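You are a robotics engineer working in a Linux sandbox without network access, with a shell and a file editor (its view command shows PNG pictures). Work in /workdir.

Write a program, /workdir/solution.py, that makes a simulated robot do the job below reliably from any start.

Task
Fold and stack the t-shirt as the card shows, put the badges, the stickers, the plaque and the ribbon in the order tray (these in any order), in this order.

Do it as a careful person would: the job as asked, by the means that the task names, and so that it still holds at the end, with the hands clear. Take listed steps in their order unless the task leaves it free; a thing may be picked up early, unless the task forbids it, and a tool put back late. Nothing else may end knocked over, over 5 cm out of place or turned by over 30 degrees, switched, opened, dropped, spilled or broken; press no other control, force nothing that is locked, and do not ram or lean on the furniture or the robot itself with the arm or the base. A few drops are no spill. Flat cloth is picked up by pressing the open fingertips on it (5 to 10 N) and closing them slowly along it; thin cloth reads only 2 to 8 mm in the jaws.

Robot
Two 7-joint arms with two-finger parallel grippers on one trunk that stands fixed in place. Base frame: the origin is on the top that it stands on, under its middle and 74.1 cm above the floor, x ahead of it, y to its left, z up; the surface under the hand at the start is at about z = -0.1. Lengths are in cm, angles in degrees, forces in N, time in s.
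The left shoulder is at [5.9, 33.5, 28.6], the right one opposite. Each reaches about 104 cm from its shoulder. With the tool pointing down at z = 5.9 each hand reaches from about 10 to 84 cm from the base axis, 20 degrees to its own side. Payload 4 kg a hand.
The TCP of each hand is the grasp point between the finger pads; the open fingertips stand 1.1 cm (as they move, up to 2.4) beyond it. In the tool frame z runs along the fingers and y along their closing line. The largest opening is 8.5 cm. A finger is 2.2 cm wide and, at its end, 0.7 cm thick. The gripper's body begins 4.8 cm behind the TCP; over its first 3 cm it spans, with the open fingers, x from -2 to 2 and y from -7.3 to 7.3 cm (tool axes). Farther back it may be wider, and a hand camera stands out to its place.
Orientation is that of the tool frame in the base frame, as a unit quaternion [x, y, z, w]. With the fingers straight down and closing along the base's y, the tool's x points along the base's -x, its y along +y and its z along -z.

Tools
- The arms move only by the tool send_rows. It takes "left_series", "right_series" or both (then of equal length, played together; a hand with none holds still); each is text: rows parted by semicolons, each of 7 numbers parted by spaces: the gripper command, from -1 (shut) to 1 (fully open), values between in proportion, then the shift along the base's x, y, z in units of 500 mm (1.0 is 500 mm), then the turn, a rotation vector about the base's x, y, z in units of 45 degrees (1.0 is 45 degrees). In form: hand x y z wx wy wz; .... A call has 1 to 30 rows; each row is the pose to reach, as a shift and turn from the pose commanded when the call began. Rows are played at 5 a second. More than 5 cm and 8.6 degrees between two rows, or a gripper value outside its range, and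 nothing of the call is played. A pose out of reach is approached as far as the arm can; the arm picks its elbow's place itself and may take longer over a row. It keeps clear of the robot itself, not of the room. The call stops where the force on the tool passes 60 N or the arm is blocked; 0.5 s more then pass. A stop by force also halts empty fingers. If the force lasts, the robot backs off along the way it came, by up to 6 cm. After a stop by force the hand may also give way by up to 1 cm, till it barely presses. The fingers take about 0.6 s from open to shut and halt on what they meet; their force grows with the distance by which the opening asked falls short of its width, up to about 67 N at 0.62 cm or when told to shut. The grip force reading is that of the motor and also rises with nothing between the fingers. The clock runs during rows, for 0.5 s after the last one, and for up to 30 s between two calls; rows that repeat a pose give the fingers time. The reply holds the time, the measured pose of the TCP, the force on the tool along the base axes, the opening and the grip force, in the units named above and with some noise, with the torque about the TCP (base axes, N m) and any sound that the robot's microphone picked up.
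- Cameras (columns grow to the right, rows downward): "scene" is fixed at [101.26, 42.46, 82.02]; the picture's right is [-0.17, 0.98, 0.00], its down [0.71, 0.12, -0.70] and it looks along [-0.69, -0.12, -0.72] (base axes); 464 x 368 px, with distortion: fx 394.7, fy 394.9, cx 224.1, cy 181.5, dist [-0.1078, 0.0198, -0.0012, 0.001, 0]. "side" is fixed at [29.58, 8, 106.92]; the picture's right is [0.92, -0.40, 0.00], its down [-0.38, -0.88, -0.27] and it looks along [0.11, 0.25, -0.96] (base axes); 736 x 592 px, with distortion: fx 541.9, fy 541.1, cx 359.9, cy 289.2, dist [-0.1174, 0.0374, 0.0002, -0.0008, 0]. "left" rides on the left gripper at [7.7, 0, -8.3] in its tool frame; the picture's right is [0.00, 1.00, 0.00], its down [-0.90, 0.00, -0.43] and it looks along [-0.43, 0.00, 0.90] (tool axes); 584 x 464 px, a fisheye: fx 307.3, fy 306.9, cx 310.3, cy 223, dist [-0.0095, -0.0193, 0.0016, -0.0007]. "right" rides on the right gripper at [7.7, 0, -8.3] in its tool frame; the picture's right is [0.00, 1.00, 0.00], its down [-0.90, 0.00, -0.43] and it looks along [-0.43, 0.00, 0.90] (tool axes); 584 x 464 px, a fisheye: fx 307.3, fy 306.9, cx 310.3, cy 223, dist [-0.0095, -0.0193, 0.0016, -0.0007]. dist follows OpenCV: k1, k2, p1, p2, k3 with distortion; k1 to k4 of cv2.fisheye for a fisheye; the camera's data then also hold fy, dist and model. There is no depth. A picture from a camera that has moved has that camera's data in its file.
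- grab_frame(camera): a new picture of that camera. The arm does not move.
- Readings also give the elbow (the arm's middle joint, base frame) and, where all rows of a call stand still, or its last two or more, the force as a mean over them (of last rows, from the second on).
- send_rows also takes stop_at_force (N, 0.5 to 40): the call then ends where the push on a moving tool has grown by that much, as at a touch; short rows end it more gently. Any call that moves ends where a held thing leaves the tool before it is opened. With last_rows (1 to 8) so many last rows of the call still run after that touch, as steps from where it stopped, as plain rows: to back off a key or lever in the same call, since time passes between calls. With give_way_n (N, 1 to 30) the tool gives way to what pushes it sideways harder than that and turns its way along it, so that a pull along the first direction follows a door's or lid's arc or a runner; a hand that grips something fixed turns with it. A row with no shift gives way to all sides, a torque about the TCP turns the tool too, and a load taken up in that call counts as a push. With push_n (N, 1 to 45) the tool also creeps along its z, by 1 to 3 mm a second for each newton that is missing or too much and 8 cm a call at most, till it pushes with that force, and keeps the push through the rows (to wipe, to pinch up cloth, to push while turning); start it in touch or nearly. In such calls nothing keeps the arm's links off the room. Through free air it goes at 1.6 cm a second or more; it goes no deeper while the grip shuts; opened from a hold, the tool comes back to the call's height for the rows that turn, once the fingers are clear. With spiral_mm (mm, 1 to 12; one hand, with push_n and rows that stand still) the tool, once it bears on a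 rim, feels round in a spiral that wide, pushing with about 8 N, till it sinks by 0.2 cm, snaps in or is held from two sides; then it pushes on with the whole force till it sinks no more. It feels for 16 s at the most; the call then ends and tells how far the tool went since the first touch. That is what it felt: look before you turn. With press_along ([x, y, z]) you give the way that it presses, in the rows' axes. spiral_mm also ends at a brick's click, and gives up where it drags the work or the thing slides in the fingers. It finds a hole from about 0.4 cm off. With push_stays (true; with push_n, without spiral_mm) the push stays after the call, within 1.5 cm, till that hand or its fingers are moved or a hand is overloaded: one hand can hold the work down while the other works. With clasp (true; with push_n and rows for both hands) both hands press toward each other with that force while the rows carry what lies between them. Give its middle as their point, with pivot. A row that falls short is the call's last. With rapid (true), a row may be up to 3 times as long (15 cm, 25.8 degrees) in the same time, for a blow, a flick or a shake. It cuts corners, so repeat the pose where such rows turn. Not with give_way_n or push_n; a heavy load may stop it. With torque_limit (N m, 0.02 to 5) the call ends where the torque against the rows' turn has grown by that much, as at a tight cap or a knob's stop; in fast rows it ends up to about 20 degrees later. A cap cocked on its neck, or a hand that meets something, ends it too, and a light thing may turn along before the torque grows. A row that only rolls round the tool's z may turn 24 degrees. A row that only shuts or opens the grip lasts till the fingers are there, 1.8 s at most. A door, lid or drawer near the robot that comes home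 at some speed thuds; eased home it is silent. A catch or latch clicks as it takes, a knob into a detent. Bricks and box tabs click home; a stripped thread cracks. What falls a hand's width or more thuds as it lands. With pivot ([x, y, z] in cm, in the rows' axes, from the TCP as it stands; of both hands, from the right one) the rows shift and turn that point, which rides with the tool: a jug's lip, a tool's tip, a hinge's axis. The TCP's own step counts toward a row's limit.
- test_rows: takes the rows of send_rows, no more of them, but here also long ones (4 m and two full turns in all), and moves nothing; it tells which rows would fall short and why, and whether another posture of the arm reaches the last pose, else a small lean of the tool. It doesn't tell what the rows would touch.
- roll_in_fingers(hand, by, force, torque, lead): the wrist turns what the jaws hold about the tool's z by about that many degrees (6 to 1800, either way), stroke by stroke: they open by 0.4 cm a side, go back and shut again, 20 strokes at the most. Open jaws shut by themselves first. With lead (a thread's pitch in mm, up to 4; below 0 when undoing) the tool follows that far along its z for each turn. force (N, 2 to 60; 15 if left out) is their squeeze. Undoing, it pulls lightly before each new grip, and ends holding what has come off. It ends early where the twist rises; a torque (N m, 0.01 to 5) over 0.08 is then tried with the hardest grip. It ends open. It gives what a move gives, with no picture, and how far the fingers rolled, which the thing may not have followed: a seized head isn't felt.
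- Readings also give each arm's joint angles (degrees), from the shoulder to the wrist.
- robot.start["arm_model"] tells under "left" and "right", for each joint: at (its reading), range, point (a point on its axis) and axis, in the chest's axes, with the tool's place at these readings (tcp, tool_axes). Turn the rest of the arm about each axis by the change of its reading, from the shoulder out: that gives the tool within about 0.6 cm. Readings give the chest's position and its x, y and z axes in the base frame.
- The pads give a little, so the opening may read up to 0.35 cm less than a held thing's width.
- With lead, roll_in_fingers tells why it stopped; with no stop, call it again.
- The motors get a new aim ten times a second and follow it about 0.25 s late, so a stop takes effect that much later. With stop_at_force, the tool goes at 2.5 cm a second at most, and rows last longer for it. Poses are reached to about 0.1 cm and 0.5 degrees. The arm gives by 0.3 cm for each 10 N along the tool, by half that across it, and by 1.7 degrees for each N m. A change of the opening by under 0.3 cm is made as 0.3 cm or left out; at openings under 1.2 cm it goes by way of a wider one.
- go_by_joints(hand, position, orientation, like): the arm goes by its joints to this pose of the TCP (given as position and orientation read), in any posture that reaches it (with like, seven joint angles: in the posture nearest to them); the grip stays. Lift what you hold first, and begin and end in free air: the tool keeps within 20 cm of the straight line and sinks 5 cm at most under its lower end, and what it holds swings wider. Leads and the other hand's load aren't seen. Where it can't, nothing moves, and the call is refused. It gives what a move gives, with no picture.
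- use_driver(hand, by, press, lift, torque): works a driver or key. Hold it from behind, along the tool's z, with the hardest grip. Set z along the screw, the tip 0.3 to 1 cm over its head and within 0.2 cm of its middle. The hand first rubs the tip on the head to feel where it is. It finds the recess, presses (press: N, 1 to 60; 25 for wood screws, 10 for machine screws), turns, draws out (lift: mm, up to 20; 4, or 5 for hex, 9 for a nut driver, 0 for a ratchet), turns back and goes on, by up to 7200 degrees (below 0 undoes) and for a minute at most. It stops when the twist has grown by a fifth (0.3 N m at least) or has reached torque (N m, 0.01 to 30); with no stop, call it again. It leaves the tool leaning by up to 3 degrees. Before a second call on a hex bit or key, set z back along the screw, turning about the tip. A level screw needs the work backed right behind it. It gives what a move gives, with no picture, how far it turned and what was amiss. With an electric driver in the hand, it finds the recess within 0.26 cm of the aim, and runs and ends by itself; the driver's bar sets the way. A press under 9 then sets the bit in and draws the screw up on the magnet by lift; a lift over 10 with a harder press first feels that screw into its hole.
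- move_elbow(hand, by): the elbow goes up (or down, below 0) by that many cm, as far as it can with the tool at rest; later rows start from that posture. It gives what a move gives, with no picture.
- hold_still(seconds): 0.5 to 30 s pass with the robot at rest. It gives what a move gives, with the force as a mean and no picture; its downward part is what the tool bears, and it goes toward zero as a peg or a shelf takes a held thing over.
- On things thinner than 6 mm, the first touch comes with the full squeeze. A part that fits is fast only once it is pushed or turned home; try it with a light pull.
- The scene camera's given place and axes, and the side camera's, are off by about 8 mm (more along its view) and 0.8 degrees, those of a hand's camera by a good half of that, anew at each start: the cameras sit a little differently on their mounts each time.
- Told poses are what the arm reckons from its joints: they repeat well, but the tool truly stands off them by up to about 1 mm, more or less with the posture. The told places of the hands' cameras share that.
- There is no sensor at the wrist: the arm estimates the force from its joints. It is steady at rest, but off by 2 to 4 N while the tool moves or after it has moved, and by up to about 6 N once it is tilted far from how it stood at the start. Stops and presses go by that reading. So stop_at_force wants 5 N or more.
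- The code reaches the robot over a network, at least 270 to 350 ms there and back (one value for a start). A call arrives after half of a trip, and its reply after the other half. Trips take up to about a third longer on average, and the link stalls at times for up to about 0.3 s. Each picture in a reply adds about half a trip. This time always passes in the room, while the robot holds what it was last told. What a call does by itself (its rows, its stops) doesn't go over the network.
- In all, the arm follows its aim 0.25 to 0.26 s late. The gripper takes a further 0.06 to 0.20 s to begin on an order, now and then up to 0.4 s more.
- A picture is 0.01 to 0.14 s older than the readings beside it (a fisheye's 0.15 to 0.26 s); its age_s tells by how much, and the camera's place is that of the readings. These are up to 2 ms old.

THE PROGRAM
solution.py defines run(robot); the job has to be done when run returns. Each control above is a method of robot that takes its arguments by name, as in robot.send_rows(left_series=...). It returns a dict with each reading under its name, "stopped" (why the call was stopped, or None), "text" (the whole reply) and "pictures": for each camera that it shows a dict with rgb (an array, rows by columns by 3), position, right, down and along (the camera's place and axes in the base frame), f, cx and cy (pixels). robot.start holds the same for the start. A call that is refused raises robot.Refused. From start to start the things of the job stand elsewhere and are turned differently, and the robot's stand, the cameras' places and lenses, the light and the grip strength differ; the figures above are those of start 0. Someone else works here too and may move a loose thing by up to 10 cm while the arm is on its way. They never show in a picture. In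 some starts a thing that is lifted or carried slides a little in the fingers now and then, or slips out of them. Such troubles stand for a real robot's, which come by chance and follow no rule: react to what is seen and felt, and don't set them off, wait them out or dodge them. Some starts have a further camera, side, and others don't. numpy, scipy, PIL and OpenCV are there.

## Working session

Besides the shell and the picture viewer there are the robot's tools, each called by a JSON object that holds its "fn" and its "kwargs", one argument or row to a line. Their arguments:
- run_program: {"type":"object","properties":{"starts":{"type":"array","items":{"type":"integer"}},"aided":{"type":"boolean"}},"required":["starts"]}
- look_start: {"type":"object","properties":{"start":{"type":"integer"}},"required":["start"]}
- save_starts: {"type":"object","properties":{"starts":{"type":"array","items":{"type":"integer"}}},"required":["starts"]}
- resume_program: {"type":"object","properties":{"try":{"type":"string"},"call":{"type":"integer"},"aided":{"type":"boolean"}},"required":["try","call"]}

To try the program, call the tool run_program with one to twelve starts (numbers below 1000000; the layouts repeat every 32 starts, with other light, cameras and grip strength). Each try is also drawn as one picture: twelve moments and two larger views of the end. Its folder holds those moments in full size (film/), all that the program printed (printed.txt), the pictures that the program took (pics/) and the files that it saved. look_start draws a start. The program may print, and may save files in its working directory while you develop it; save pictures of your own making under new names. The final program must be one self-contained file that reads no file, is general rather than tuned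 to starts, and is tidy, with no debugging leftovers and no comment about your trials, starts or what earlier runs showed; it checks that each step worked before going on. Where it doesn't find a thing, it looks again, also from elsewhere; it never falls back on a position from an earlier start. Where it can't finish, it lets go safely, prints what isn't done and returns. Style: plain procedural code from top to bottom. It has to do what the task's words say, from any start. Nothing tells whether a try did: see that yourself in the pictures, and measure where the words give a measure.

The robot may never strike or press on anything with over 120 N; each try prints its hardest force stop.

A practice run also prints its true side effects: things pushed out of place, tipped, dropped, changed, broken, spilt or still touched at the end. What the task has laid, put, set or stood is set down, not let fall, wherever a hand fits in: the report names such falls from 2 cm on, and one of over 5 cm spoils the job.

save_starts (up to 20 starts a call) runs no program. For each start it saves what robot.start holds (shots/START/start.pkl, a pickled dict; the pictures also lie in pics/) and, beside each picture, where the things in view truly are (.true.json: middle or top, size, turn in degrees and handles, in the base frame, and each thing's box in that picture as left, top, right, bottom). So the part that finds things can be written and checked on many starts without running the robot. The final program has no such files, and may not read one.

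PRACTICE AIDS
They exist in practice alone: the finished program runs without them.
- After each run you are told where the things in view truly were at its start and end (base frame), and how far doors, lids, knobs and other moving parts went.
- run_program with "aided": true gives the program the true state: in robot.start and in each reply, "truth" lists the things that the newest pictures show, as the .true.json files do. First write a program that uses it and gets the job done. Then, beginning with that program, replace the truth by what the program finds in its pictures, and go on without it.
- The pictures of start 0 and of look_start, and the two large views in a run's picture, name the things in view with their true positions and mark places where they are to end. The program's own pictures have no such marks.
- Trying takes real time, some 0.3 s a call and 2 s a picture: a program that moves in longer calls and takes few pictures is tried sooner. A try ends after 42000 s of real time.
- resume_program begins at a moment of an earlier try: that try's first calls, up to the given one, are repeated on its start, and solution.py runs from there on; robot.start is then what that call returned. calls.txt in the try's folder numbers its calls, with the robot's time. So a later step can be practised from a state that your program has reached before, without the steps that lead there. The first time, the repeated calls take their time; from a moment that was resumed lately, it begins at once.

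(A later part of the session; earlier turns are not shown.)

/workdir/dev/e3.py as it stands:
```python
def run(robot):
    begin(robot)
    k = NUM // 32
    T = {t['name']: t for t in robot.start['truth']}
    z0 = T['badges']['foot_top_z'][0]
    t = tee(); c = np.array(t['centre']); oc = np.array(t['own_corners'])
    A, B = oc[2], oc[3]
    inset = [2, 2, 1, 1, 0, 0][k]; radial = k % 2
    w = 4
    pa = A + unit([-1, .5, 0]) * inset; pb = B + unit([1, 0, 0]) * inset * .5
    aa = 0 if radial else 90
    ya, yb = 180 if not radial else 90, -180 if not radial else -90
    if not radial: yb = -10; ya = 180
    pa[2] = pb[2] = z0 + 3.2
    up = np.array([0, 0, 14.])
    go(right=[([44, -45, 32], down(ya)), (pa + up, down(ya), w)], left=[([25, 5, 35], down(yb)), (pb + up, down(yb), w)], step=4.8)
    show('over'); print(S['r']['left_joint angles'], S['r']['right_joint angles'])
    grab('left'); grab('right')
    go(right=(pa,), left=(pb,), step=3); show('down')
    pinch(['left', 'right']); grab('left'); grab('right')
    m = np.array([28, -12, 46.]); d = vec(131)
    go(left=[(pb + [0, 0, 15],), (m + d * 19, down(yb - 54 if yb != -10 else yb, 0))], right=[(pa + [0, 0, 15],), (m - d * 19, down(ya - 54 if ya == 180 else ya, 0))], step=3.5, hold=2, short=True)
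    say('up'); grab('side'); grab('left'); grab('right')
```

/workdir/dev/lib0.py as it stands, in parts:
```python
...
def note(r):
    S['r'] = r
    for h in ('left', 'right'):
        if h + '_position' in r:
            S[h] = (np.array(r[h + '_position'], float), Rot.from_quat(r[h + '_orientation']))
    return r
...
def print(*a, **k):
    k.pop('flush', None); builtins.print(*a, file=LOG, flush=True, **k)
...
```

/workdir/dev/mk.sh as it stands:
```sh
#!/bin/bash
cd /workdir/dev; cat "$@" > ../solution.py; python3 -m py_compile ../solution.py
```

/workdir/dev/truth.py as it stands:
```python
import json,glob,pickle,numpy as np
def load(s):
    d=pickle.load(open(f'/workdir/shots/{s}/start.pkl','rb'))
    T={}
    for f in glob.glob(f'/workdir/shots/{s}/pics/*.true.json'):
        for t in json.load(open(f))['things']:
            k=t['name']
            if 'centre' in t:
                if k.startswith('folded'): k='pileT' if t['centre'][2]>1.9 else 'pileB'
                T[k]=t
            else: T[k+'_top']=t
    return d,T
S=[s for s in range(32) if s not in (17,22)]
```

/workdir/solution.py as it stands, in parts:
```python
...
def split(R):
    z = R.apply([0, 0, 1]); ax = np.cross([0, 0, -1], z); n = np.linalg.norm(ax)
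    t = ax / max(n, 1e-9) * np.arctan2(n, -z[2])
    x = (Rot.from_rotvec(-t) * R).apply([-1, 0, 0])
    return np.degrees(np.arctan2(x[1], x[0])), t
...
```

View /workdir/dev/a.png

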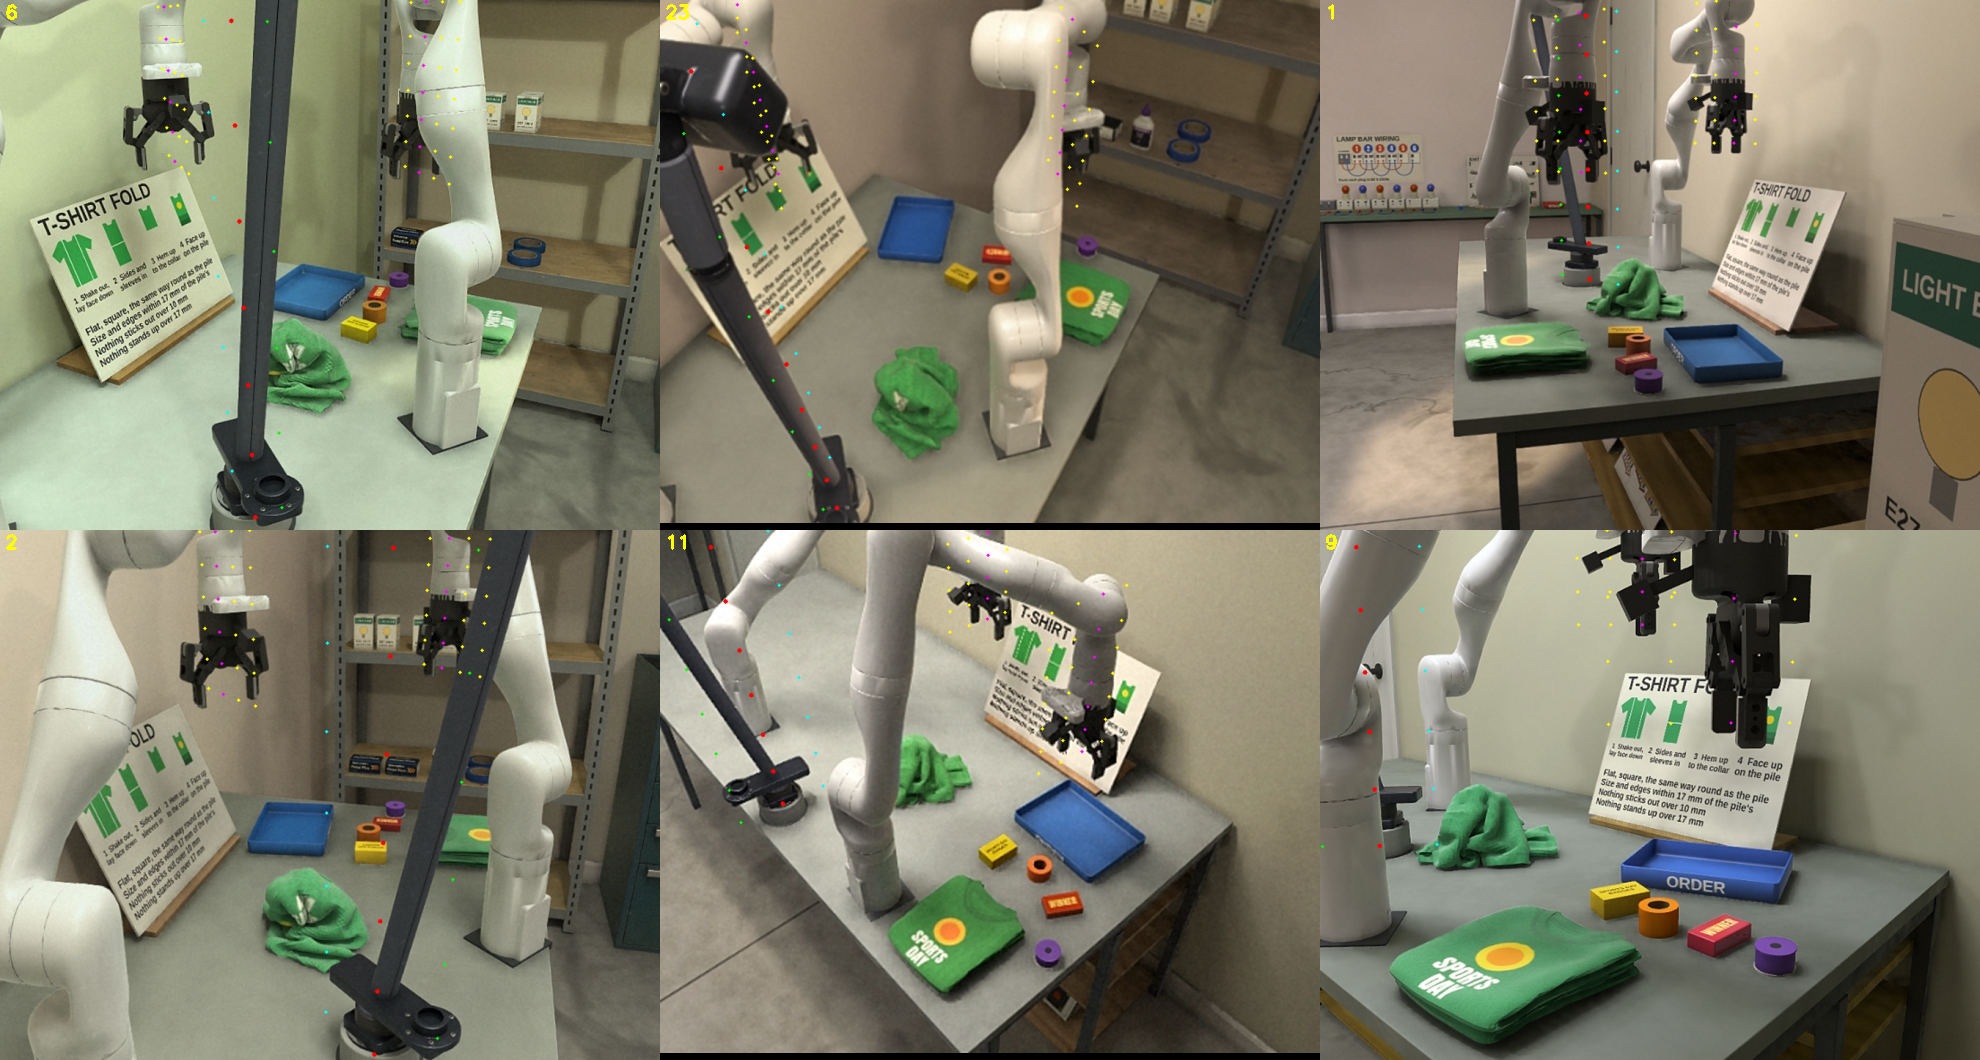

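```bash
cd /workdir/dev; cat > p1_motion.py <<'E'
import itertools

import cv2
import numpy as np
from scipy import ndimage, optimize
from scipy.spatial import cKDTree
from scipy.spatial.transform import Rotation

# Lengths are in cm and angles in degrees, in the base frame.
# A hand's pose is [x, y, z, yaw, lean_x, lean_y]: the point between the shut fingertips, the turn of the
# hand about the vertical (not wrapped, so that it tells the wrist's winding) and its lean as a rotation vector.
HANDS = ("left", "right")
SHOULDER = {"left": np.array([6.0, 33.0, 28.55]), "right": np.array([6.0, -33.0, 28.55])}
UPPER_ARM, FOREARM, WRIST_TO_TIP, TCP_TO_TIP = 42.08, 31.44, 33.35, 2.4
FULLY_OPEN = 8.5
UP = np.array([0.0, 0.0, 1.0])
CAMERA_PLACE = np.array([7.7, 0.0, -10.7])
CAMERA_AXES = np.array([[0, 1, 0], [-0.9027, 0, -0.4302], [-0.4302, 0, 0.9027]])
# Balls (x, y, z, radius) that cover a hand, in the tool's axes, from the fingertips.
HAND_BALLS = np.array([
    [0, 0, -2.6, 2.2], [0, 3.6, -7.5, 2.7], [0, -3.6, -7.5, 2.7], [0, 0, -12, 4.4], [0, 0, -17.5, 4.6],
    [0, 0, -23, 4.6], [0, 0, -28, 4.8], [0, 0, -33.3, 5.6], [8.3, 0, -11, 2.8], [-4.2, 0, -10.5, 2.4],
    [5.2, 2.2, -18, 3.0], [5.2, -2.2, -18, 3.0]])
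ARM_SHARES = np.array([0.25, 0.5, 0.75, 1.0])
BALL_RADII = np.r_[HAND_BALLS[:, 3], [5.0, 5.0, 5.2, 6.5], [6.0, 6.0, 6.0]]
# Rods (one end, other end, radius): the robot's camera post and the columns of its arms.
POST = [([0, 0, 0], [0, 0, 9], 6.0), ([0, 0, 9], [-24, 0, 100], 2.5)]
COLUMN = {h: ([6, SHOULDER[h][1], 0], [6, SHOULDER[h][1], 29], 6.3) for h in HANDS}

now = {}
room = {}


def unit(v):
    return np.asarray(v, float) / np.linalg.norm(v)


def heading(v):
    return np.degrees(np.arctan2(v[1], v[0]))


def toward(angle):
    return np.array([np.cos(np.radians(angle)), np.sin(np.radians(angle)), 0.0])


def wrap(angle):
    return (angle + 180) % 360 - 180


def other(hand):
    return "left" if hand == "right" else "right"


# ---------------------------------------------------------------- arm geometry

def tool_axes(poses):
    """The tool's x, y and z axes as columns, for an array of poses."""
    poses = np.asarray(poses, float)
    flat = poses.reshape(-1, 6)
    c, s, o = np.cos(np.radians(flat[:, 3])), np.sin(np.radians(flat[:, 3])), np.zeros(len(flat))
    upright = np.stack([-c, -s, o, -s, c, o, o, o, o - 1], -1).reshape(-1, 3, 3)
    lean = Rotation.from_rotvec(np.radians(np.c_[flat[:, 4:], o])).as_matrix()
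    return (lean @ upright).reshape(poses.shape[:-1] + (3, 3))


def posture(hand, poses):
    """For the elbow-up posture: shoulder-to-wrist distance, the three wrist angles and the balls' centres."""
    poses = np.asarray(poses, float)
    axes = tool_axes(poses)
    wrist = poses[..., :3] - WRIST_TO_TIP * axes[..., 2]
    w = wrist - SHOULDER[hand]
    bearing, out, span = np.arctan2(w[..., 1], w[..., 0]), np.hypot(w[..., 0], w[..., 1]), np.linalg.norm(w, axis=-1)
    bend = np.arccos(np.clip((span ** 2 - UPPER_ARM ** 2 - FOREARM ** 2) / (2 * UPPER_ARM * FOREARM), -1, 1))
    rise = np.arctan2(out, w[..., 2]) - np.arctan2(FOREARM * np.sin(bend), UPPER_ARM + FOREARM * np.cos(bend))
    ahead = np.stack([np.cos(bearing), np.sin(bearing), 0 * bearing], -1)
    aside = np.stack([-np.sin(bearing), np.cos(bearing), 0 * bearing], -1)
    along = lambda a: ahead * np.sin(a)[..., None] + UP * np.cos(a)[..., None]
    elbow = SHOULDER[hand] + UPPER_ARM * along(rise)
    forearm, z = along(rise + bend), axes[..., 2]
    dot = lambda a, b: (a * b).sum(-1)
    swing = np.degrees(np.arctan2(dot(z, aside), dot(z, along(rise + bend + np.pi / 2))))
    flex = np.degrees(np.arccos(np.clip(dot(z, forearm), -1, 1)))
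    roll = np.degrees(np.arctan2(-dot(axes[..., 1], forearm), dot(axes[..., 0], forearm)))
    wound = np.degrees(bearing) + 180 - poses[..., 3] - swing * np.cos(np.radians(flex))
    roll = wound + wrap(roll - wound)
    balls = np.concatenate([
        poses[..., None, :3] + HAND_BALLS[:, :3] @ np.swapaxes(axes, -1, -2),
        wrist[..., None, :] + ARM_SHARES[:, None] * (elbow - wrist)[..., None, :],
        SHOULDER[hand] + ARM_SHARES[:3, None] * (elbow - SHOULDER[hand])[..., None, :]], -2)
    return span, swing, flex, roll, balls


def rod_distance(points, rod):
    a, b = np.array(rod[0], float), np.array(rod[1], float)
    share = np.clip((points - a) @ (b - a) / ((b - a) @ (b - a)), 0, 1)
    return np.linalg.norm(points - a - share[..., None] * (b - a), axis=-1) - rod[2]


def room_distance(points):
    """Distance of points from the card, the wall behind it and the low things on the table."""
    gap = np.full(points.shape[:-1], 99.0)
    height = points[..., 2] - room["table"]
    if "card" in room:
        middle, facing, half = room["card"]
        front = (points - middle) @ facing
        beside = np.abs((points - middle) @ np.cross(UP, facing)) - half
        parts = np.stack([(front + 0.3 * height - 1) * 0.96, beside, height - 29], -1)
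        gap = np.linalg.norm(np.maximum(parts, 0), axis=-1) + np.minimum(parts.max(-1), 0)
    if "wall" in room:
        gap = np.minimum(gap, (points - room["wall"][0]) @ room["wall"][1])
    for rod in room.get("things", {}).values():
        gap = np.minimum(gap, rod_distance(points, rod))
    return gap


def strain(hand, poses):
    """How badly poses suit an arm (0: well; over 1: out of reach or touching), and its balls' centres."""
    span, swing, flex, roll, balls = posture(hand, poses)
    over = lambda value, free, limit: np.maximum((value - free) / (limit - free), 0) ** 2
    bad = over(span, 69.5, 72.5) + over(span, 28.5, 26) + over(flex, 108, 115) + over(flex, 16, 6)
    bad = bad + over(np.abs(swing), 60, 85) + over(np.abs(roll), 150, 168)
    gap = room_distance(balls)
    for rod in POST + [COLUMN[other(hand)]]:
        gap = np.minimum(gap, rod_distance(balls, rod))
    count = len(HAND_BALLS)
    gap[..., :count] = np.minimum(gap[..., :count], rod_distance(balls[..., :count, :], COLUMN[hand]))
    gap[..., 1:] = np.minimum(gap[..., 1:], balls[..., 1:, 2] - room["table"] + 2)
    return bad + over((gap - BALL_RADII).min(-1), 3.0, 0.5), balls


def crowding(balls, others):
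    """The same measure for the room between the two arms."""
    square = (balls ** 2).sum(-1)[..., :, None] + (others ** 2).sum(-1)[..., None, :] - 2 * balls @ np.swapaxes(others, -1, -2)
    gap = np.sqrt(np.maximum(square, 0)) - BALL_RADII[:, None] - BALL_RADII
    return np.maximum((4.0 - gap.min((-1, -2))) / 2.5, 0) ** 2


def pose_of(hand, position, axes):
    """The pose for a fingertip position and tool axes, wound so that the wrist is within its range."""
    z = axes[:, 2]
    pivot = np.cross(-UP, z)
    lean = pivot / max(np.linalg.norm(pivot), 1e-9) * np.arctan2(np.linalg.norm(pivot), -z[2])
    pose = np.r_[position, heading(Rotation.from_rotvec(-lean).apply(-axes[:, 0])), np.degrees(lean[:2])]
    pose[3] += 360 * np.round(posture(hand, pose)[3] / 360)
    return pose


# ---------------------------------------------------------------- moving

def take_in(reply):
    now["reply"] = reply
    for hand in HANDS:
        axes = Rotation.from_quat(reply[hand + "_orientation"]).as_matrix()
        pose = pose_of(hand, np.array(reply[hand + "_position"]) + TCP_TO_TIP * axes[:, 2], axes)
        roll = reply[hand + "_joint angles"][6] * (1 if hand == "left" else -1)
        pose[3] += 360 * np.round((posture(hand, pose)[3] - roll) / 360)
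        now[hand] = pose
    return reply


def tcp_of(poses):
    return poses[..., :3] - TCP_TO_TIP * tool_axes(poses)[..., 2]


def move(robot, ways, pace=4.6, **options):
    """Takes one or both hands through lists of (pose, opening) of equal length; an opening of None is kept.
    pace is the most cm a row, one for all legs or one for each. Returns the reply."""
    hands = list(ways)
    count = len(ways[hands[0]])
    rows = {h: [np.r_[now[h], now["opening"][h]]] for h in hands}
    for leg, most in enumerate(np.broadcast_to(pace, count)):
        ends, steps = {}, 1
        for h in hands:
            pose, opening = ways[h][leg]
            ends[h] = np.r_[pose, rows[h][-1][6] if opening is None else opening]
            change = ends[h] - rows[h][-1]
            lean = np.linalg.norm(change[4:6])
            shift = np.linalg.norm(change[:3]) + TCP_TO_TIP * np.radians(lean)
            turn = np.hypot(change[3], lean) + 0.3 * min(abs(change[3]), lean)
            steps = max(steps, int(np.ceil(max(shift / most, turn / 7.9))))
        for h in hands:
            rows[h] += list(np.linspace(rows[h][-1], ends[h], steps + 1)[1:])
    for first in range(1, len(rows[hands[0]]), 30):
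        series = {}
        for h in hands:
            part = np.array(rows[h][first:first + 30])
            origin = now["aim"].get(h, now[h])
            shifts = (tcp_of(part[:, :6]) - tcp_of(origin)) / 50
            turns = Rotation.from_matrix(tool_axes(part[:, :6]) @ tool_axes(origin).T).as_rotvec(degrees=True) / 45
            table = np.c_[np.clip(2 * part[:, 6] / FULLY_OPEN - 1, -1, 1), shifts, turns]
            series[h + "_series"] = ";".join(" ".join(f"{v:.5f}" for v in row) for row in table)
            now["opening"][h] = part[-1, 6]
        reply = take_in(robot.send_rows(**series, **options))
        if reply["stopped"]:
            break
    return reply


def raised(pose, by):
    return pose + np.r_[UP * by, 0, 0, 0]


def route_strain(routes):
    """The worst strain and the length of routes, given as {hand: array (routes, corners, 6)} for both hands."""
    shares = np.linspace(0, 1, 13)[:, None]
    bad, balls, length = 0, {}, 0
    for h, corners in routes.items():
        legs = np.diff(corners, axis=1)
        poses = (corners[:, :-1, None] + shares * legs[:, :, None]).reshape(len(corners), -1, 6)
        worst, balls[h] = strain(h, poses)
        bad = bad + np.maximum(worst - np.maximum(worst[:, :1], worst[:, -1:]) * 0.9, 0)
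        length = length + np.maximum(np.linalg.norm(legs[..., :3], axis=-1), 0.6 * np.linalg.norm(legs[..., 3:], axis=-1)).sum(1)
    close = crowding(balls["left"], balls["right"])
    return (bad + np.maximum(close - np.maximum(close[:, :1], close[:, -1:]) * 0.9, 0)).max(1), length


def find_route(goals, floor):
    """Corners of a free way for both hands to their goals, with the fingertips above floor; None if there is none."""
    dice = np.random.default_rng(0)
    ends = {h: np.array([now[h], goals.get(h, now[h])]) for h in HANDS}
    for vias, count, spread, movers in [(0, 1, 0, goals), (1, 60, 0.6, goals), (2, 150, 1, goals), (2, 300, 1, HANDS), (3, 500, 1.3, HANDS)]:
        routes = {}
        for h, (a, b) in ends.items():
            shares = np.sort(dice.uniform(-0.3, 1.3, (count, vias, 6)).clip(0, 1), axis=1)
            middle = a + shares * (b - a)
            if h in movers:
                middle = middle + spread * dice.normal(size=middle.shape) * dice.uniform(size=(count, 1, 1)) * [14, 14, 10, 30, 15, 15]
                middle[..., 2] = np.maximum(middle[..., 2], floor)
            routes[h] = np.concatenate([np.tile(a, (count, 1, 1)), middle, np.tile(b, (count, 1, 1))], 1)
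        bad, length = route_strain(routes)
        best = np.argmin(bad * 100 + length)
        if bad[best] < 0.6:
            return {h: routes[h][best, 1:] for h in HANDS}
    return None


def travel(robot, goals, opening=None, clear=14):
    """Takes empty hands through free air to their goals. Returns whether they arrived."""
    route = find_route(goals, room["table"] + clear)
    if route is None:
        return False
    movers = [h for h in HANDS if h in goals or np.abs(route[h] - now[h]).max() > 0.01]
    for attempt in range(2):
        ways = {h: [(p, opening if h in goals else None) for p in route[h][-1 if attempt else 0:]] for h in movers}
        if move(robot, ways)["stopped"]:
            return False
        if all(np.linalg.norm((now[h] - goals[h]) * [1, 1, 1, 0.2, 0.2, 0.2]) < 0.8 for h in goals):
            return True
    return False


def plan_stroke(hand, stations, twist=0, avoid=None, coarse=False):
    """Poses for a hand that visits stations (tip, closing direction, wished lean, on the table?) with one grip.
    twist: how far the closing direction may be off. Returns a list of (cost, poses, balls), best first."""
    tips = np.array([s[0] for s in stations], float)
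    closing = np.array([s[1] for s in stations], float)
    closing = closing[0] + np.r_[0, np.cumsum(wrap(np.diff(closing)))]
    wished = np.array([np.cross(UP, s[2])[:2] for s in stations])
    down = np.array([s[3] for s in stations], bool)[:, None]
    natural = heading(tips.mean(0) - SHOULDER[hand]) + 180 - np.mean(closing)
    offs = np.arange(-(twist // 22.5), twist // 22.5 + 1) * 22.5
    options = [(o, o + 90 + 180 * k) for o in offs for k in range(-4, 5) if abs(o + 90 + 180 * k - natural) < 185]
    step = 15 if coarse else 7.5
    sideways, inline = [g.ravel() for g in np.meshgrid(np.arange(-45, 46, step), np.arange(-30, 31, step * 4 / 3 if coarse else step))]
    poses = np.zeros((len(options), len(tips), len(inline), 6))
    poses[..., :3] = tips[:, None]
    poses[..., 3] = (closing + np.array(options)[:, 1:])[..., None]
    c, s = np.cos(np.radians(poses[..., 3])), np.sin(np.radians(poses[..., 3]))
    poses[..., 4] = wished[:, :1] - s * sideways + c * inline
    poses[..., 5] = wished[:, 1:] + c * sideways + s * inline
    bad, balls = strain(hand, poses)
    if avoid is not None:
        bad = bad + crowding(balls, avoid[:, None])
    cost = 10 * bad + np.where(down, (sideways / 18) ** 2 + (inline / 6) ** 2, (sideways / 40) ** 2 + (inline / 40) ** 2)
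    plans = []
    for k, (off, _) in enumerate(options):
        pick = np.arange(len(tips)), cost[k].argmin(1)
        plans.append((cost[k][pick].max() + cost[k][pick].mean() + (off / 45) ** 2, poses[k][pick], balls[k][pick]))
    return sorted(plans, key=lambda plan: plan[0])


def plan_pair(tracks, twist=0, coarse=False):
    """Plans two strokes of equal length that are made together, with whichever hands suit them.
    Returns (cost, {hand: poses}, {hand: index of its track})."""
    best = None
    for order in ((0, 1), (1, 0)):
        index = dict(zip(HANDS, order))
        alone = {h: plan_stroke(h, tracks[index[h]], twist, coarse=coarse) for h in HANDS}
        if best and alone["left"][0][0] + alone["right"][0][0] > best[0]:
            continue
        for a, b in itertools.product(alone["left"][:4], alone["right"][:4]):
            cost = a[0] + b[0] + 10 * crowding(a[2], b[2]).max()
            if best is None or cost < best[0]:
                best = cost, {"left": a[1], "right": b[1]}, index
    if not coarse:
        plans, index = dict(best[1]), best[2]
        for h in HANDS * 2:
            plans[h] = plan_stroke(h, tracks[index[h]], twist, posture(other(h), plans[other(h)])[4])[0][1]
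        balls = {h: posture(h, plans[h])[4] for h in HANDS}
        cost = sum(min(plan_stroke(h, tracks[index[h]], twist, balls[other(h)]), key=lambda plan: plan[0])[0] for h in HANDS)
        if cost < best[0]:
            best = cost, plans, index
    return best


def plan_single(track, twist=0, coarse=False):
    """Plans one stroke with whichever hand suits it. Returns (cost, {hand: poses})."""
    plans = {h: plan_stroke(h, track, twist, coarse=coarse)[0] for h in HANDS}
    hand = min(HANDS, key=lambda h: plans[h][0])
    return plans[hand][0], {hand: plans[hand][1]}


def camera_poses(hand, place, target, yaws):
    """Poses that put a hand's camera at place, looking at target."""
    poses, along = [], unit(np.asarray(target) - place)
    for yaw in yaws:
        down = unit(toward(yaw) - along * (toward(yaw) @ along))
        axes = np.array([np.cross(down, along), down, along]).T @ CAMERA_AXES
        poses.append(pose_of(hand, place - axes @ CAMERA_PLACE, axes))
    return np.array(poses)


def parking(hand, busy, away_from):
    """A pose at which a hand is clear of the other arm's poses (busy) and of the view down on a place."""
    reach, bearing, height, turn = [g.ravel() for g in np.meshgrid([28, 36, 44], np.arange(-100, 101, 12.5), [22, 36], [-90, 0, 90])]
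    poses = np.zeros((len(reach) + 1, 6))
    poses[:-1, :3] = SHOULDER[hand] * [1, 1, 0] + reach[:, None] * np.array([toward(b) for b in bearing]) + UP * height[:, None]
    poses[:-1, 3] = bearing + 180 + turn
    poses[-1] = now[hand]
    bad, balls = strain(hand, poses)
    bad = bad + crowding(balls[:, None], posture(other(hand), busy)[4][None]).max(1)
    over = np.linalg.norm(balls[:, :len(HAND_BALLS), :2] - away_from[:2], axis=-1).min(1)
    way = np.linalg.norm((poses - now[hand]) * [1, 1, 1, 0.4, 0.4, 0.4], axis=1)
    return poses[np.argmin(30 * bad + np.maximum(34 - over, 0) + 0.04 * way + 50 * (poses[:, 2] < room["table"] + 13))]
E
python3 - <<'E'
exec(open('/workdir/dev/p1_motion.py').read())
import sys; sys.path.insert(0,'/workdir/dev')
from truth import *
import time
np.set_printoptions(precision=1,suppress=True,linewidth=150)
d,T=load(11); room['table']=0; take_in(d); print(now['left'],now['right'],d['left_joint angles'],d['right_joint angles'])
print(posture('left',now['left'])[:4],posture('right',now['right'])[:4])
room['card']=(np.array([55.5,-19,0]),unit([-1,-.08,0]),20); room['wall']=(np.array([70,0,0]),np.array([-1,0,0]))
O=np.zeros(3)
t=time.time()
tr=[[([17,30,40],90,O,0),([17,10,20],90,O,0),([17,-9,0],90,O,1)],[([46,30,40],90,O,0),([46,10,20],90,O,0),([46,-9,0],90,O,1)]]
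print(plan_pair(tr),time.time()-t); t=time.time()
print(plan_pair(tr,coarse=True),time.time()-t);t=time.time()
p=plan_pair(tr)[1]
print(find_route({h:p[h][0] for h in p},14),time.time()-t)
print(parking('left',p['right'],np.array([30,0,0])))
print(camera_poses('right',np.array([30,0,45.]),[30,0,0],[90,180]))
E
```

```text
[54.3 -3.1 27.2  0.   0.  -0.1] [ 43.2 -47.1  24.3   0.    0.   -0. ] [34.8, 43.5, -5.1, 44.2, 3.6, 92.4, 141.6] [16.6, 18.0, 49.8, 98.5, -14.5, 70.2, -143.1]
(np.float64(68.19060184643057), np.float64(0.0687223814335758), np.float64(92.27265961240147), np.float64(143.18696128388967)) (np.float64(49.25833736536385), np.float64(0.0), np.float64(68.27178324484518), np.float64(159.2667884325332))
(np.float64(0.9375), {'left': array([[ 17.,  30.,  40., 180.,   0.,   0.],
       [ 17.,  10.,  20., 180.,   0.,   0.],
       [ 17.,  -9.,   0., 180.,   0.,   0.]]), 'right': array([[ 46.,  30.,  40., 360.,  30., -15.],
       [ 46.,  10.,  20., 360.,   0.,   0.],
       [ 46.,  -9.,   0., 360.,   0.,   0.]])}, {'left': 0, 'right': 1}) 0.060523271560668945
(np.float64(12.498167199167687), {'left': array([[ 17.,  30.,  40.,   0.,  10.,   0.],
       [ 17.,  10.,  20.,   0., -10.,   0.],
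       [ 17.,  -9.,   0.,   0.,  10.,   0.]]), 'right': array([[ 46.,  30.,  40., 180.,  30., -15.],
       [ 46.,  10.,  20., 180.,  10.,  -0.],
       [ 46.,  -9.,   0., 180., -10., -15.]])}, {'left': 0, 'right': 1}) 0.005168437957763672
{'left': array([[ 17.,  30.,  40., 180.,   0.,   0.]]), 'right': array([[ 46.,  30.,  40., 360.,  30., -15.]])} 0.05111360549926758
[ 31.4  44.8  22.  115.    0.    0. ]
[[ 30.    2.3  32.   90.  -25.5   0. ]
 [ 27.7   0.   32.  180.   -0.  -25.5]]
```

```bash
cd /workdir/dev; sed -i 's/np.arange(-30, 31, step \* 4 \/ 3 if coarse else step)/np.arange(-30, 31, step)/; s/origin = now\["aim"\].get(h, now\[h\])/origin = now[h]/' p1_motion.py
cat > dbg.py <<'E'
import re, os, time, builtins
NUM = int(re.findall(r'start(\d+)', os.getcwd())[-1]) if 'start' in os.getcwd() else 0
LOG = open('log.txt', 'w'); T0 = time.time()
np.set_printoptions(precision=1, suppress=True, linewidth=170)
def print(*a, **k):
    builtins.print(*a, file=LOG, flush=True)
def show(tag=''):
    r = now['reply']
    print(f"[{time.time()-T0:.0f}s t={r['time']}] {tag}", *[f"{h[0]}: {now[h]} Fz{r[h+'_ft_force'][2]} w{r[h+'_width']} g{r[h+'_gripper_force']:.0f}" for h in HANDS], r['stopped'] or '')
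def tee(r):
    for t in r.get('truth', []):
        if t['name'] == 'green t-shirt': return t
def say(robot, tag, cam='scene'):
    r = robot.grab_frame(camera=cam); t = tee(r)
    show(tag)
    if t: print('   ', t['own_corners'], 'neck', t['neck'], 'open', t['lies_open'], 'top', t['top_z'])
    return t
E
cat > e5.py <<'E'
O = np.zeros(3)
def look(robot, c, tag, height=44):
    best = None
    for h in HANDS:
        for yaw in range(0, 360, 30):
            P = camera_poses(h, c - toward(yaw) * 2 + UP * height, c + toward(yaw) * 8, [yaw])
            cost = 10 * strain(h, P)[0][0] + np.linalg.norm((P[0] - now[h]) * [1, 1, 1, .4, .4, .4]) * .01
            if best is None or cost < best[0]: best = cost, h, P
    _, h, P = best
    ok = travel(robot, {h: P[0], other(h): parking(other(h), P, c)}, FULLY_OPEN)
    if not ok: show('look travel failed')
    return say(robot, tag, h)
def seat(pose):
    z = tool_axes(pose)[:, 0]
    return raised(pose, 1.0 * abs(z[2]))
def take(robot, plans, inward, w, lift=2.0):
    goals = {h: raised(p[0], 9) for h, p in plans.items()}
    if len(plans) == 1:
        h = list(plans)[0]
        goals[other(h)] = parking(other(h), np.r_[plans[h], [goals[h]]], plans[h][:, :3].mean(0))
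    if not travel(robot, goals, w): show('take travel failed')
    ways = {}
    for h, p in plans.items():
        b = seat(p[0]); at = lambda s, dz: b + np.r_[-inward[h] * s * w / 2 + UP * dz, 0, 0, 0]
        ways[h] = [(at(1, 1.3), w), (at(1, -.12), w), (at(1, -.15), w), (at(.72, -.15), w * .72), (at(1.3 / w, -.12), 1.3), (at(0, -.09), 0), (at(0, -.05), 0), (at(0, 0), 0), (at(0, lift), 0)]
    move(robot, ways); show('taken')
def let_go(robot, away, w=2.0):
    hs = list(away)
    at = lambda h, s, dz: now[h] + np.r_[away[h] * s + UP * dz, 0, 0, 0]
    move(robot, {h: [(at(h, .1, 0), w), (at(h, .5, 0), w), (at(h, 1, .1), w), (at(h, 3, 1.5), w), (at(h, 4, 11), w)] for h in hs}, pace=[4, 4, 4, 1.5, 4.5]); show('let go')
def arc(p0, p1, closing, lean, end=.7, high=.36):
    d = p1 - p0; L = np.linalg.norm(d)
    return [(p0, closing, O, True)] + [(p0 + d * s + UP * (end + L * high * z), closing, unit(d) * -lean * k, False) for s, z, k in [(.12, .55, 0), (.4, 1, .3), (.72, .8, .7), (.95, .25, 1), (1, 0, 1)]]
def fold(robot, tracks, w, tag):
    if len(tracks) == 2: cost, plans, idx = plan_pair(tracks)
    else:
        cost, plans = plan_single(tracks[0]); idx = {h: 0 for h in plans}
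    print(tag, 'cost', round(cost, 1), idx)
    inward = {h: unit((tracks[i][-1][0] - tracks[i][0][0]) * [1, 1, 0]) for h, i in idx.items()}
    take(robot, plans, inward, w, 1.0)
    move(robot, {h: [(seat(q), 0) for q in p[1:]] for h, p in plans.items()}, pace=3); say(robot, tag + ' held')
    let_go(robot, inward)
def run(robot):
    take_in(robot.start); now['opening'] = {h: FULLY_OPEN for h in HANDS}
    k = NUM // 32
    T = {t['name']: t for t in robot.start['truth'] if 'centre' in t}
    pile = max((t for t in robot.start['truth'] if t['name'].startswith('folded')), key=lambda t: t['centre'][2])
    z0 = room['table'] = T['badges']['foot_top_z'][0]
    room['card'] = (np.array([55.5, -19, 0]), unit([-1, -.08, 0]), 20); room['wall'] = (np.array([70, 0, 0]), np.array([-1, 0, 0]))
    flat = lambda p: np.array([p[0], p[1], z0])
    t = tee(robot.start); c = flat(t['centre']); A, B = flat(t['own_corners'][2]), flat(t['own_corners'][3])
    def lay(starts, closings, hem, v, span, hang, drag, lean):
        side = np.cross(v, UP)
        tracks = []
        for p, cl, s in zip(starts, closings, (1, -1)):
            e = hem + side * s * span / 2; a = heading(v)
            a = cl + (a - cl + 90) % 180 - 90 if False else a
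            tracks.append([(p, cl, O, True), (p + UP * 15, cl, O, False)] + [(e + v * x + UP * z, cl + turn, -v * lean * q, False) for x, z, q, turn in [(hang * .3, hang + 6, 0, TURN), (-drag, hang + 4, 0, TURN), (-drag + 1, hang + .5, 0, TURN), (hang * .5, hang * .5 - drag * .3, .5, TURN), (hang - 1, 2, 1, TURN), (hang, .8, 1, TURN)]])
        return tracks
    global TURN
    TURN = 0
    ia, ib = unit(c - A), unit(c - B)
    tr = lay([B + ib * 2, A + ia * 2.5], [heading(ib), heading(ia)], np.array([49, -2, z0]), np.array([-1., 0, 0]), 36, 26.5, 3, 0)
    for s, a in zip(tr, (ib, ia)):
        for i in range(2, len(s)): s[i] = (s[i][0], heading(a) + wrap(90 - heading(B - A)), s[i][2], False)
    cost, plans, idx = plan_pair(tr); print('lay1', cost, idx)
    take(robot, plans, {h: (ib, ia)[i] for h, i in idx.items()}, 4)
    move(robot, {h: [(q, 0) for q in p[1:]] for h, p in plans.items()}, pace=4); say(robot, 'laid')
    let_go(robot, {h: np.array([-1., 0, 0]) for h in plans}, 3)
    t = look(robot, np.array([35, -2, z0]), 'lay1')
    H = sorted((flat(p) for p in t['own_corners'][:2]), key=lambda p: -p[1]); side = unit(H[0] - H[1]); v = np.cross(UP, side)
    e = 2.0; w = 3.0
    TURN = wrap(90 - heading(v))
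    tr = lay([H[0] + v * e - side * 1.5, H[1] + v * e + side * 1.5], [heading(v)] * 2, np.array([33.5, 28, z0]), np.array([0, -1., 0]), 26.5, 37, 4, 25)
    # the hands move from the collar's place toward the hem's, so their sides are swapped
    tr = [tr[0][:2] + tr[1][2:], tr[1][:2] + tr[0][2:]]
    cost, plans, idx = plan_pair(tr); print('lay2', cost, idx)
    take(robot, plans, {h: v for h in plans}, w)
    move(robot, {h: [(q, 0) for q in p[1:4]] for h, p in plans.items()}, pace=4.5); say(robot, 'hung'); robot.grab_frame(camera='side')
    move(robot, {h: [(seat(q), 0) for q in p[4:]] for h, p in plans.items()}, pace=3.5); say(robot, 'laid')
    let_go(robot, {h: np.array([0, -1., 0]) for h in plans})
    C = np.array([33.5, 9, z0])
    t = look(robot, C, 'lay2')
    oc = [flat(p) for p in t['own_corners']]; hem = (oc[0] + oc[1]) / 2; v = unit(flat(t['neck']) - hem); u = np.cross(v, UP)
    lean = [0, 35, 35, 35, 35, 0][k]; e = [2, 2, 2, 2, 1.4, 2][k]; w = [3, 3, 3, 3, 2.5, 3][k]
    for s in (1, -1):
        hc = max(oc[:2], key=lambda p: s * p @ u); sl = max(oc[2:], key=lambda p: s * p @ u)
        tracks = []
        for p in (sl - s * u * (e + .5) - v * .3, hc - s * u * e + v * 1.6):
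            tracks.append(arc(p, p - 2 * s * u * (s * (p - hem) @ u - 9.0), heading(u), lean))
        for group in {0: [tracks], 1: [tracks], 4: [tracks], 2: [tracks[:1], tracks[1:]], 5: [tracks[:1], tracks[1:]], 3: [tracks[1:], tracks[:1]]}[k]:
            fold(robot, group, w, 'side')
            t = look(robot, C, 'side', 40)
        oc = [flat(p) for p in t['own_corners']]
    L = (flat(t['neck']) - hem) @ v
    fold(robot, [arc(hem + v * 2.2 + u * s * 7, hem + v * (L - 3) + u * s * 7, heading(v), 35, 1.3, .42) for s in (1, -1)], 3.5, 'hem')
    t = look(robot, C + v * 10, 'hem', 32)
    top = flat(t['neck'])
    pc = np.array(pile['corners']); P = flat(pile['centre']); pv = np.array([1., 0, 0])
    ends = sorted(pc, key=lambda p: p[0]); pv = unit(flat(ends[2] + ends[3] - ends[0] - ends[1]) * [1, 1, 0])
    g = top - v * 3.5; a = heading(v); b = heading(-pv)
    end = P + pv * 5.5
    best = None
    for b2 in (a + (b - a) % 360, a + (b - a) % 360 - 360):
        st = [(g, a, O, True), (g - v * 6 + UP * 12, a, O, False), (g - v * 10 + UP * 26, a + (b2 - a) / 3, O, False), ((g + end) / 2 + UP * 26, a + (b2 - a) * 2 / 3, O, False), (end - pv * 16 + UP * 24, b2, -pv * 30, False), (end - pv * 16 + UP * 20.5, b2, -pv * 30, False), (end - pv * 1 + UP * 6.5, b2, -pv * 45, False), (end + UP * 5.2, b2, -pv * 45, False)]
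        cost, p, _ = plan_stroke('right', st)[0]
        if best is None or cost < best[0]: best = cost, p
    print('transfer', best)
    take(robot, {'right': best[1]}, {'right': -v}, 5)
    move(robot, {'right': [(q, 0) for q in best[1][1:5]]}, pace=4); say(robot, 'hung'); robot.grab_frame(camera='side')
    move(robot, {'right': [(seat(q), 0) for q in best[1][5:]]}, pace=3); say(robot, 'laid')
    let_go(robot, {'right': pv}, 3)
    look(robot, P, 'end', 32)
E
cat > fake.py <<'E'
import sys, numpy as np
from truth import load
from scipy.spatial.transform import Rotation as R
class Fake:
    class Refused(Exception): pass
    def __init__(s, n, truth=None):
        d, T = load(n); s.start = d; s.r = dict(d); d['truth'] = list(T.values()); s.truth = truth; s.n = 0; s.rows = 0
    def send_rows(s, **k):
        s.r = dict(s.r)
        for h in ('left', 'right'):
            if h + '_series' in k:
                a = np.array([r.split() for r in k[h + '_series'].split(';')], float); assert len(a) <= 30
                P = np.r_[np.zeros((1, 3)), a[:, 1:4] * 50]; Q = R.from_rotvec(np.r_[np.zeros((1, 3)), a[:, 4:] * 45], degrees=True)
                assert np.linalg.norm(np.diff(P, axis=0), axis=1).max() < 5, 'step'
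                assert np.degrees((Q[1:] * Q[:-1].inv()).magnitude()).max() < 8.6, 'turn'
                s.r[h + '_position'] = s.r[h + '_position'] + P[-1]; q = Q[-1] * R.from_quat(s.r[h + '_orientation']); s.r[h + '_orientation'] = q.as_quat()
                M = q.as_matrix(); g = s.g
                roll = g['posture'](h, g['pose_of'](h, s.r[h + '_position'] + 2.4 * M[:, 2], M))[3]
                s.r[h + '_joint angles'] = [0] * 6 + [roll * (1 if h == 'left' else -1)]
                s.r[h + '_width'] = max(.4, (a[-1, 0] + 1) * 4.25)
        s.r['time'] = round(s.r['time'] + len(a) * .2 + .8, 1)
        return s.r
    def grab_frame(s, camera):
        return dict(s.start, truth=s.truth(s) if s.truth else s.start['truth'])
E
./mk.sh p1_motion.py dbg.py e5.py; python3 - <<'E'
import sys; sys.path.insert(0,'/workdir/dev')
from fake import *
import os; os.makedirs('/tmp/x/start75',exist_ok=True); os.chdir('/tmp/x/start75')
def truth(s):
    s.n+=1
    if s.n<=2: oc=[[49,12,0],[49,-16,0],[22,16,0],[22,-20,0]]; neck=[32,-2,0]
    else: oc=[[48,-11,0],[19,-11,0],[55,20,0],[12,20,0]]; neck=[33.5,27,0]
    return [dict(name='green t-shirt',own_corners=oc,neck=neck,lies_open=1,top_z=1)]
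f=Fake(11,truth); g={}; exec(open('/workdir/solution.py').read(),g); f.g=g; g['run'](f)
print(''.join(l for l in open('log.txt') if 'cost' in l or 'fail' in l or l.startswith('lay') or l.startswith('tran') or l.startswith('     ')), f.r['time'])
E
```

```text
lay1 1.076641239532926 {'left': 0, 'right': 1}
lay2 1.1716166587494865 {'left': 0, 'right': 1}
[1s t=40.0] look travel failed l: [ 46.8 -13.   12.1 180.  -10.  -15. ] Fz0.0 w2.0000074999999997 g0 r: [ 20.2 -13.   11.8 180.  -25.    0. ] Fz0.0 w2.0000074999999997 g0 
side cost 0.0 {'left': 0}
side cost 0.2 {'left': 0}
side cost 1.0 {'right': 0}
side cost 0.0 {'left': 0}
hem cost 4.0 {'left': 0, 'right': 1}
transfer (np.float64(0.17209144134284488), array([[ 33.5,  23.5,   0. , 360. ,   0. ,   0. ],
       [ 33.5,  17.5,  12. , 360. ,   0. ,   0. ],
       [ 33.5,  13.5,  26. , 272.6,   0. ,   0. ],
       [ 26. , -13.3,  26. , 185.2,   0. ,   0. ],
       [  2.7, -52.2,  24. ,  97.9,   4.1, -29.7],
       [  2.7, -52.2,  20.5,  97.9,   4.1, -29.7],
       [ 17.6, -50.2,   6.5,  97.9,  14.6, -51. ],
       [ 18.5, -50. ,   5.2,  97.9,  21. , -42.5]]))
 132.6
```

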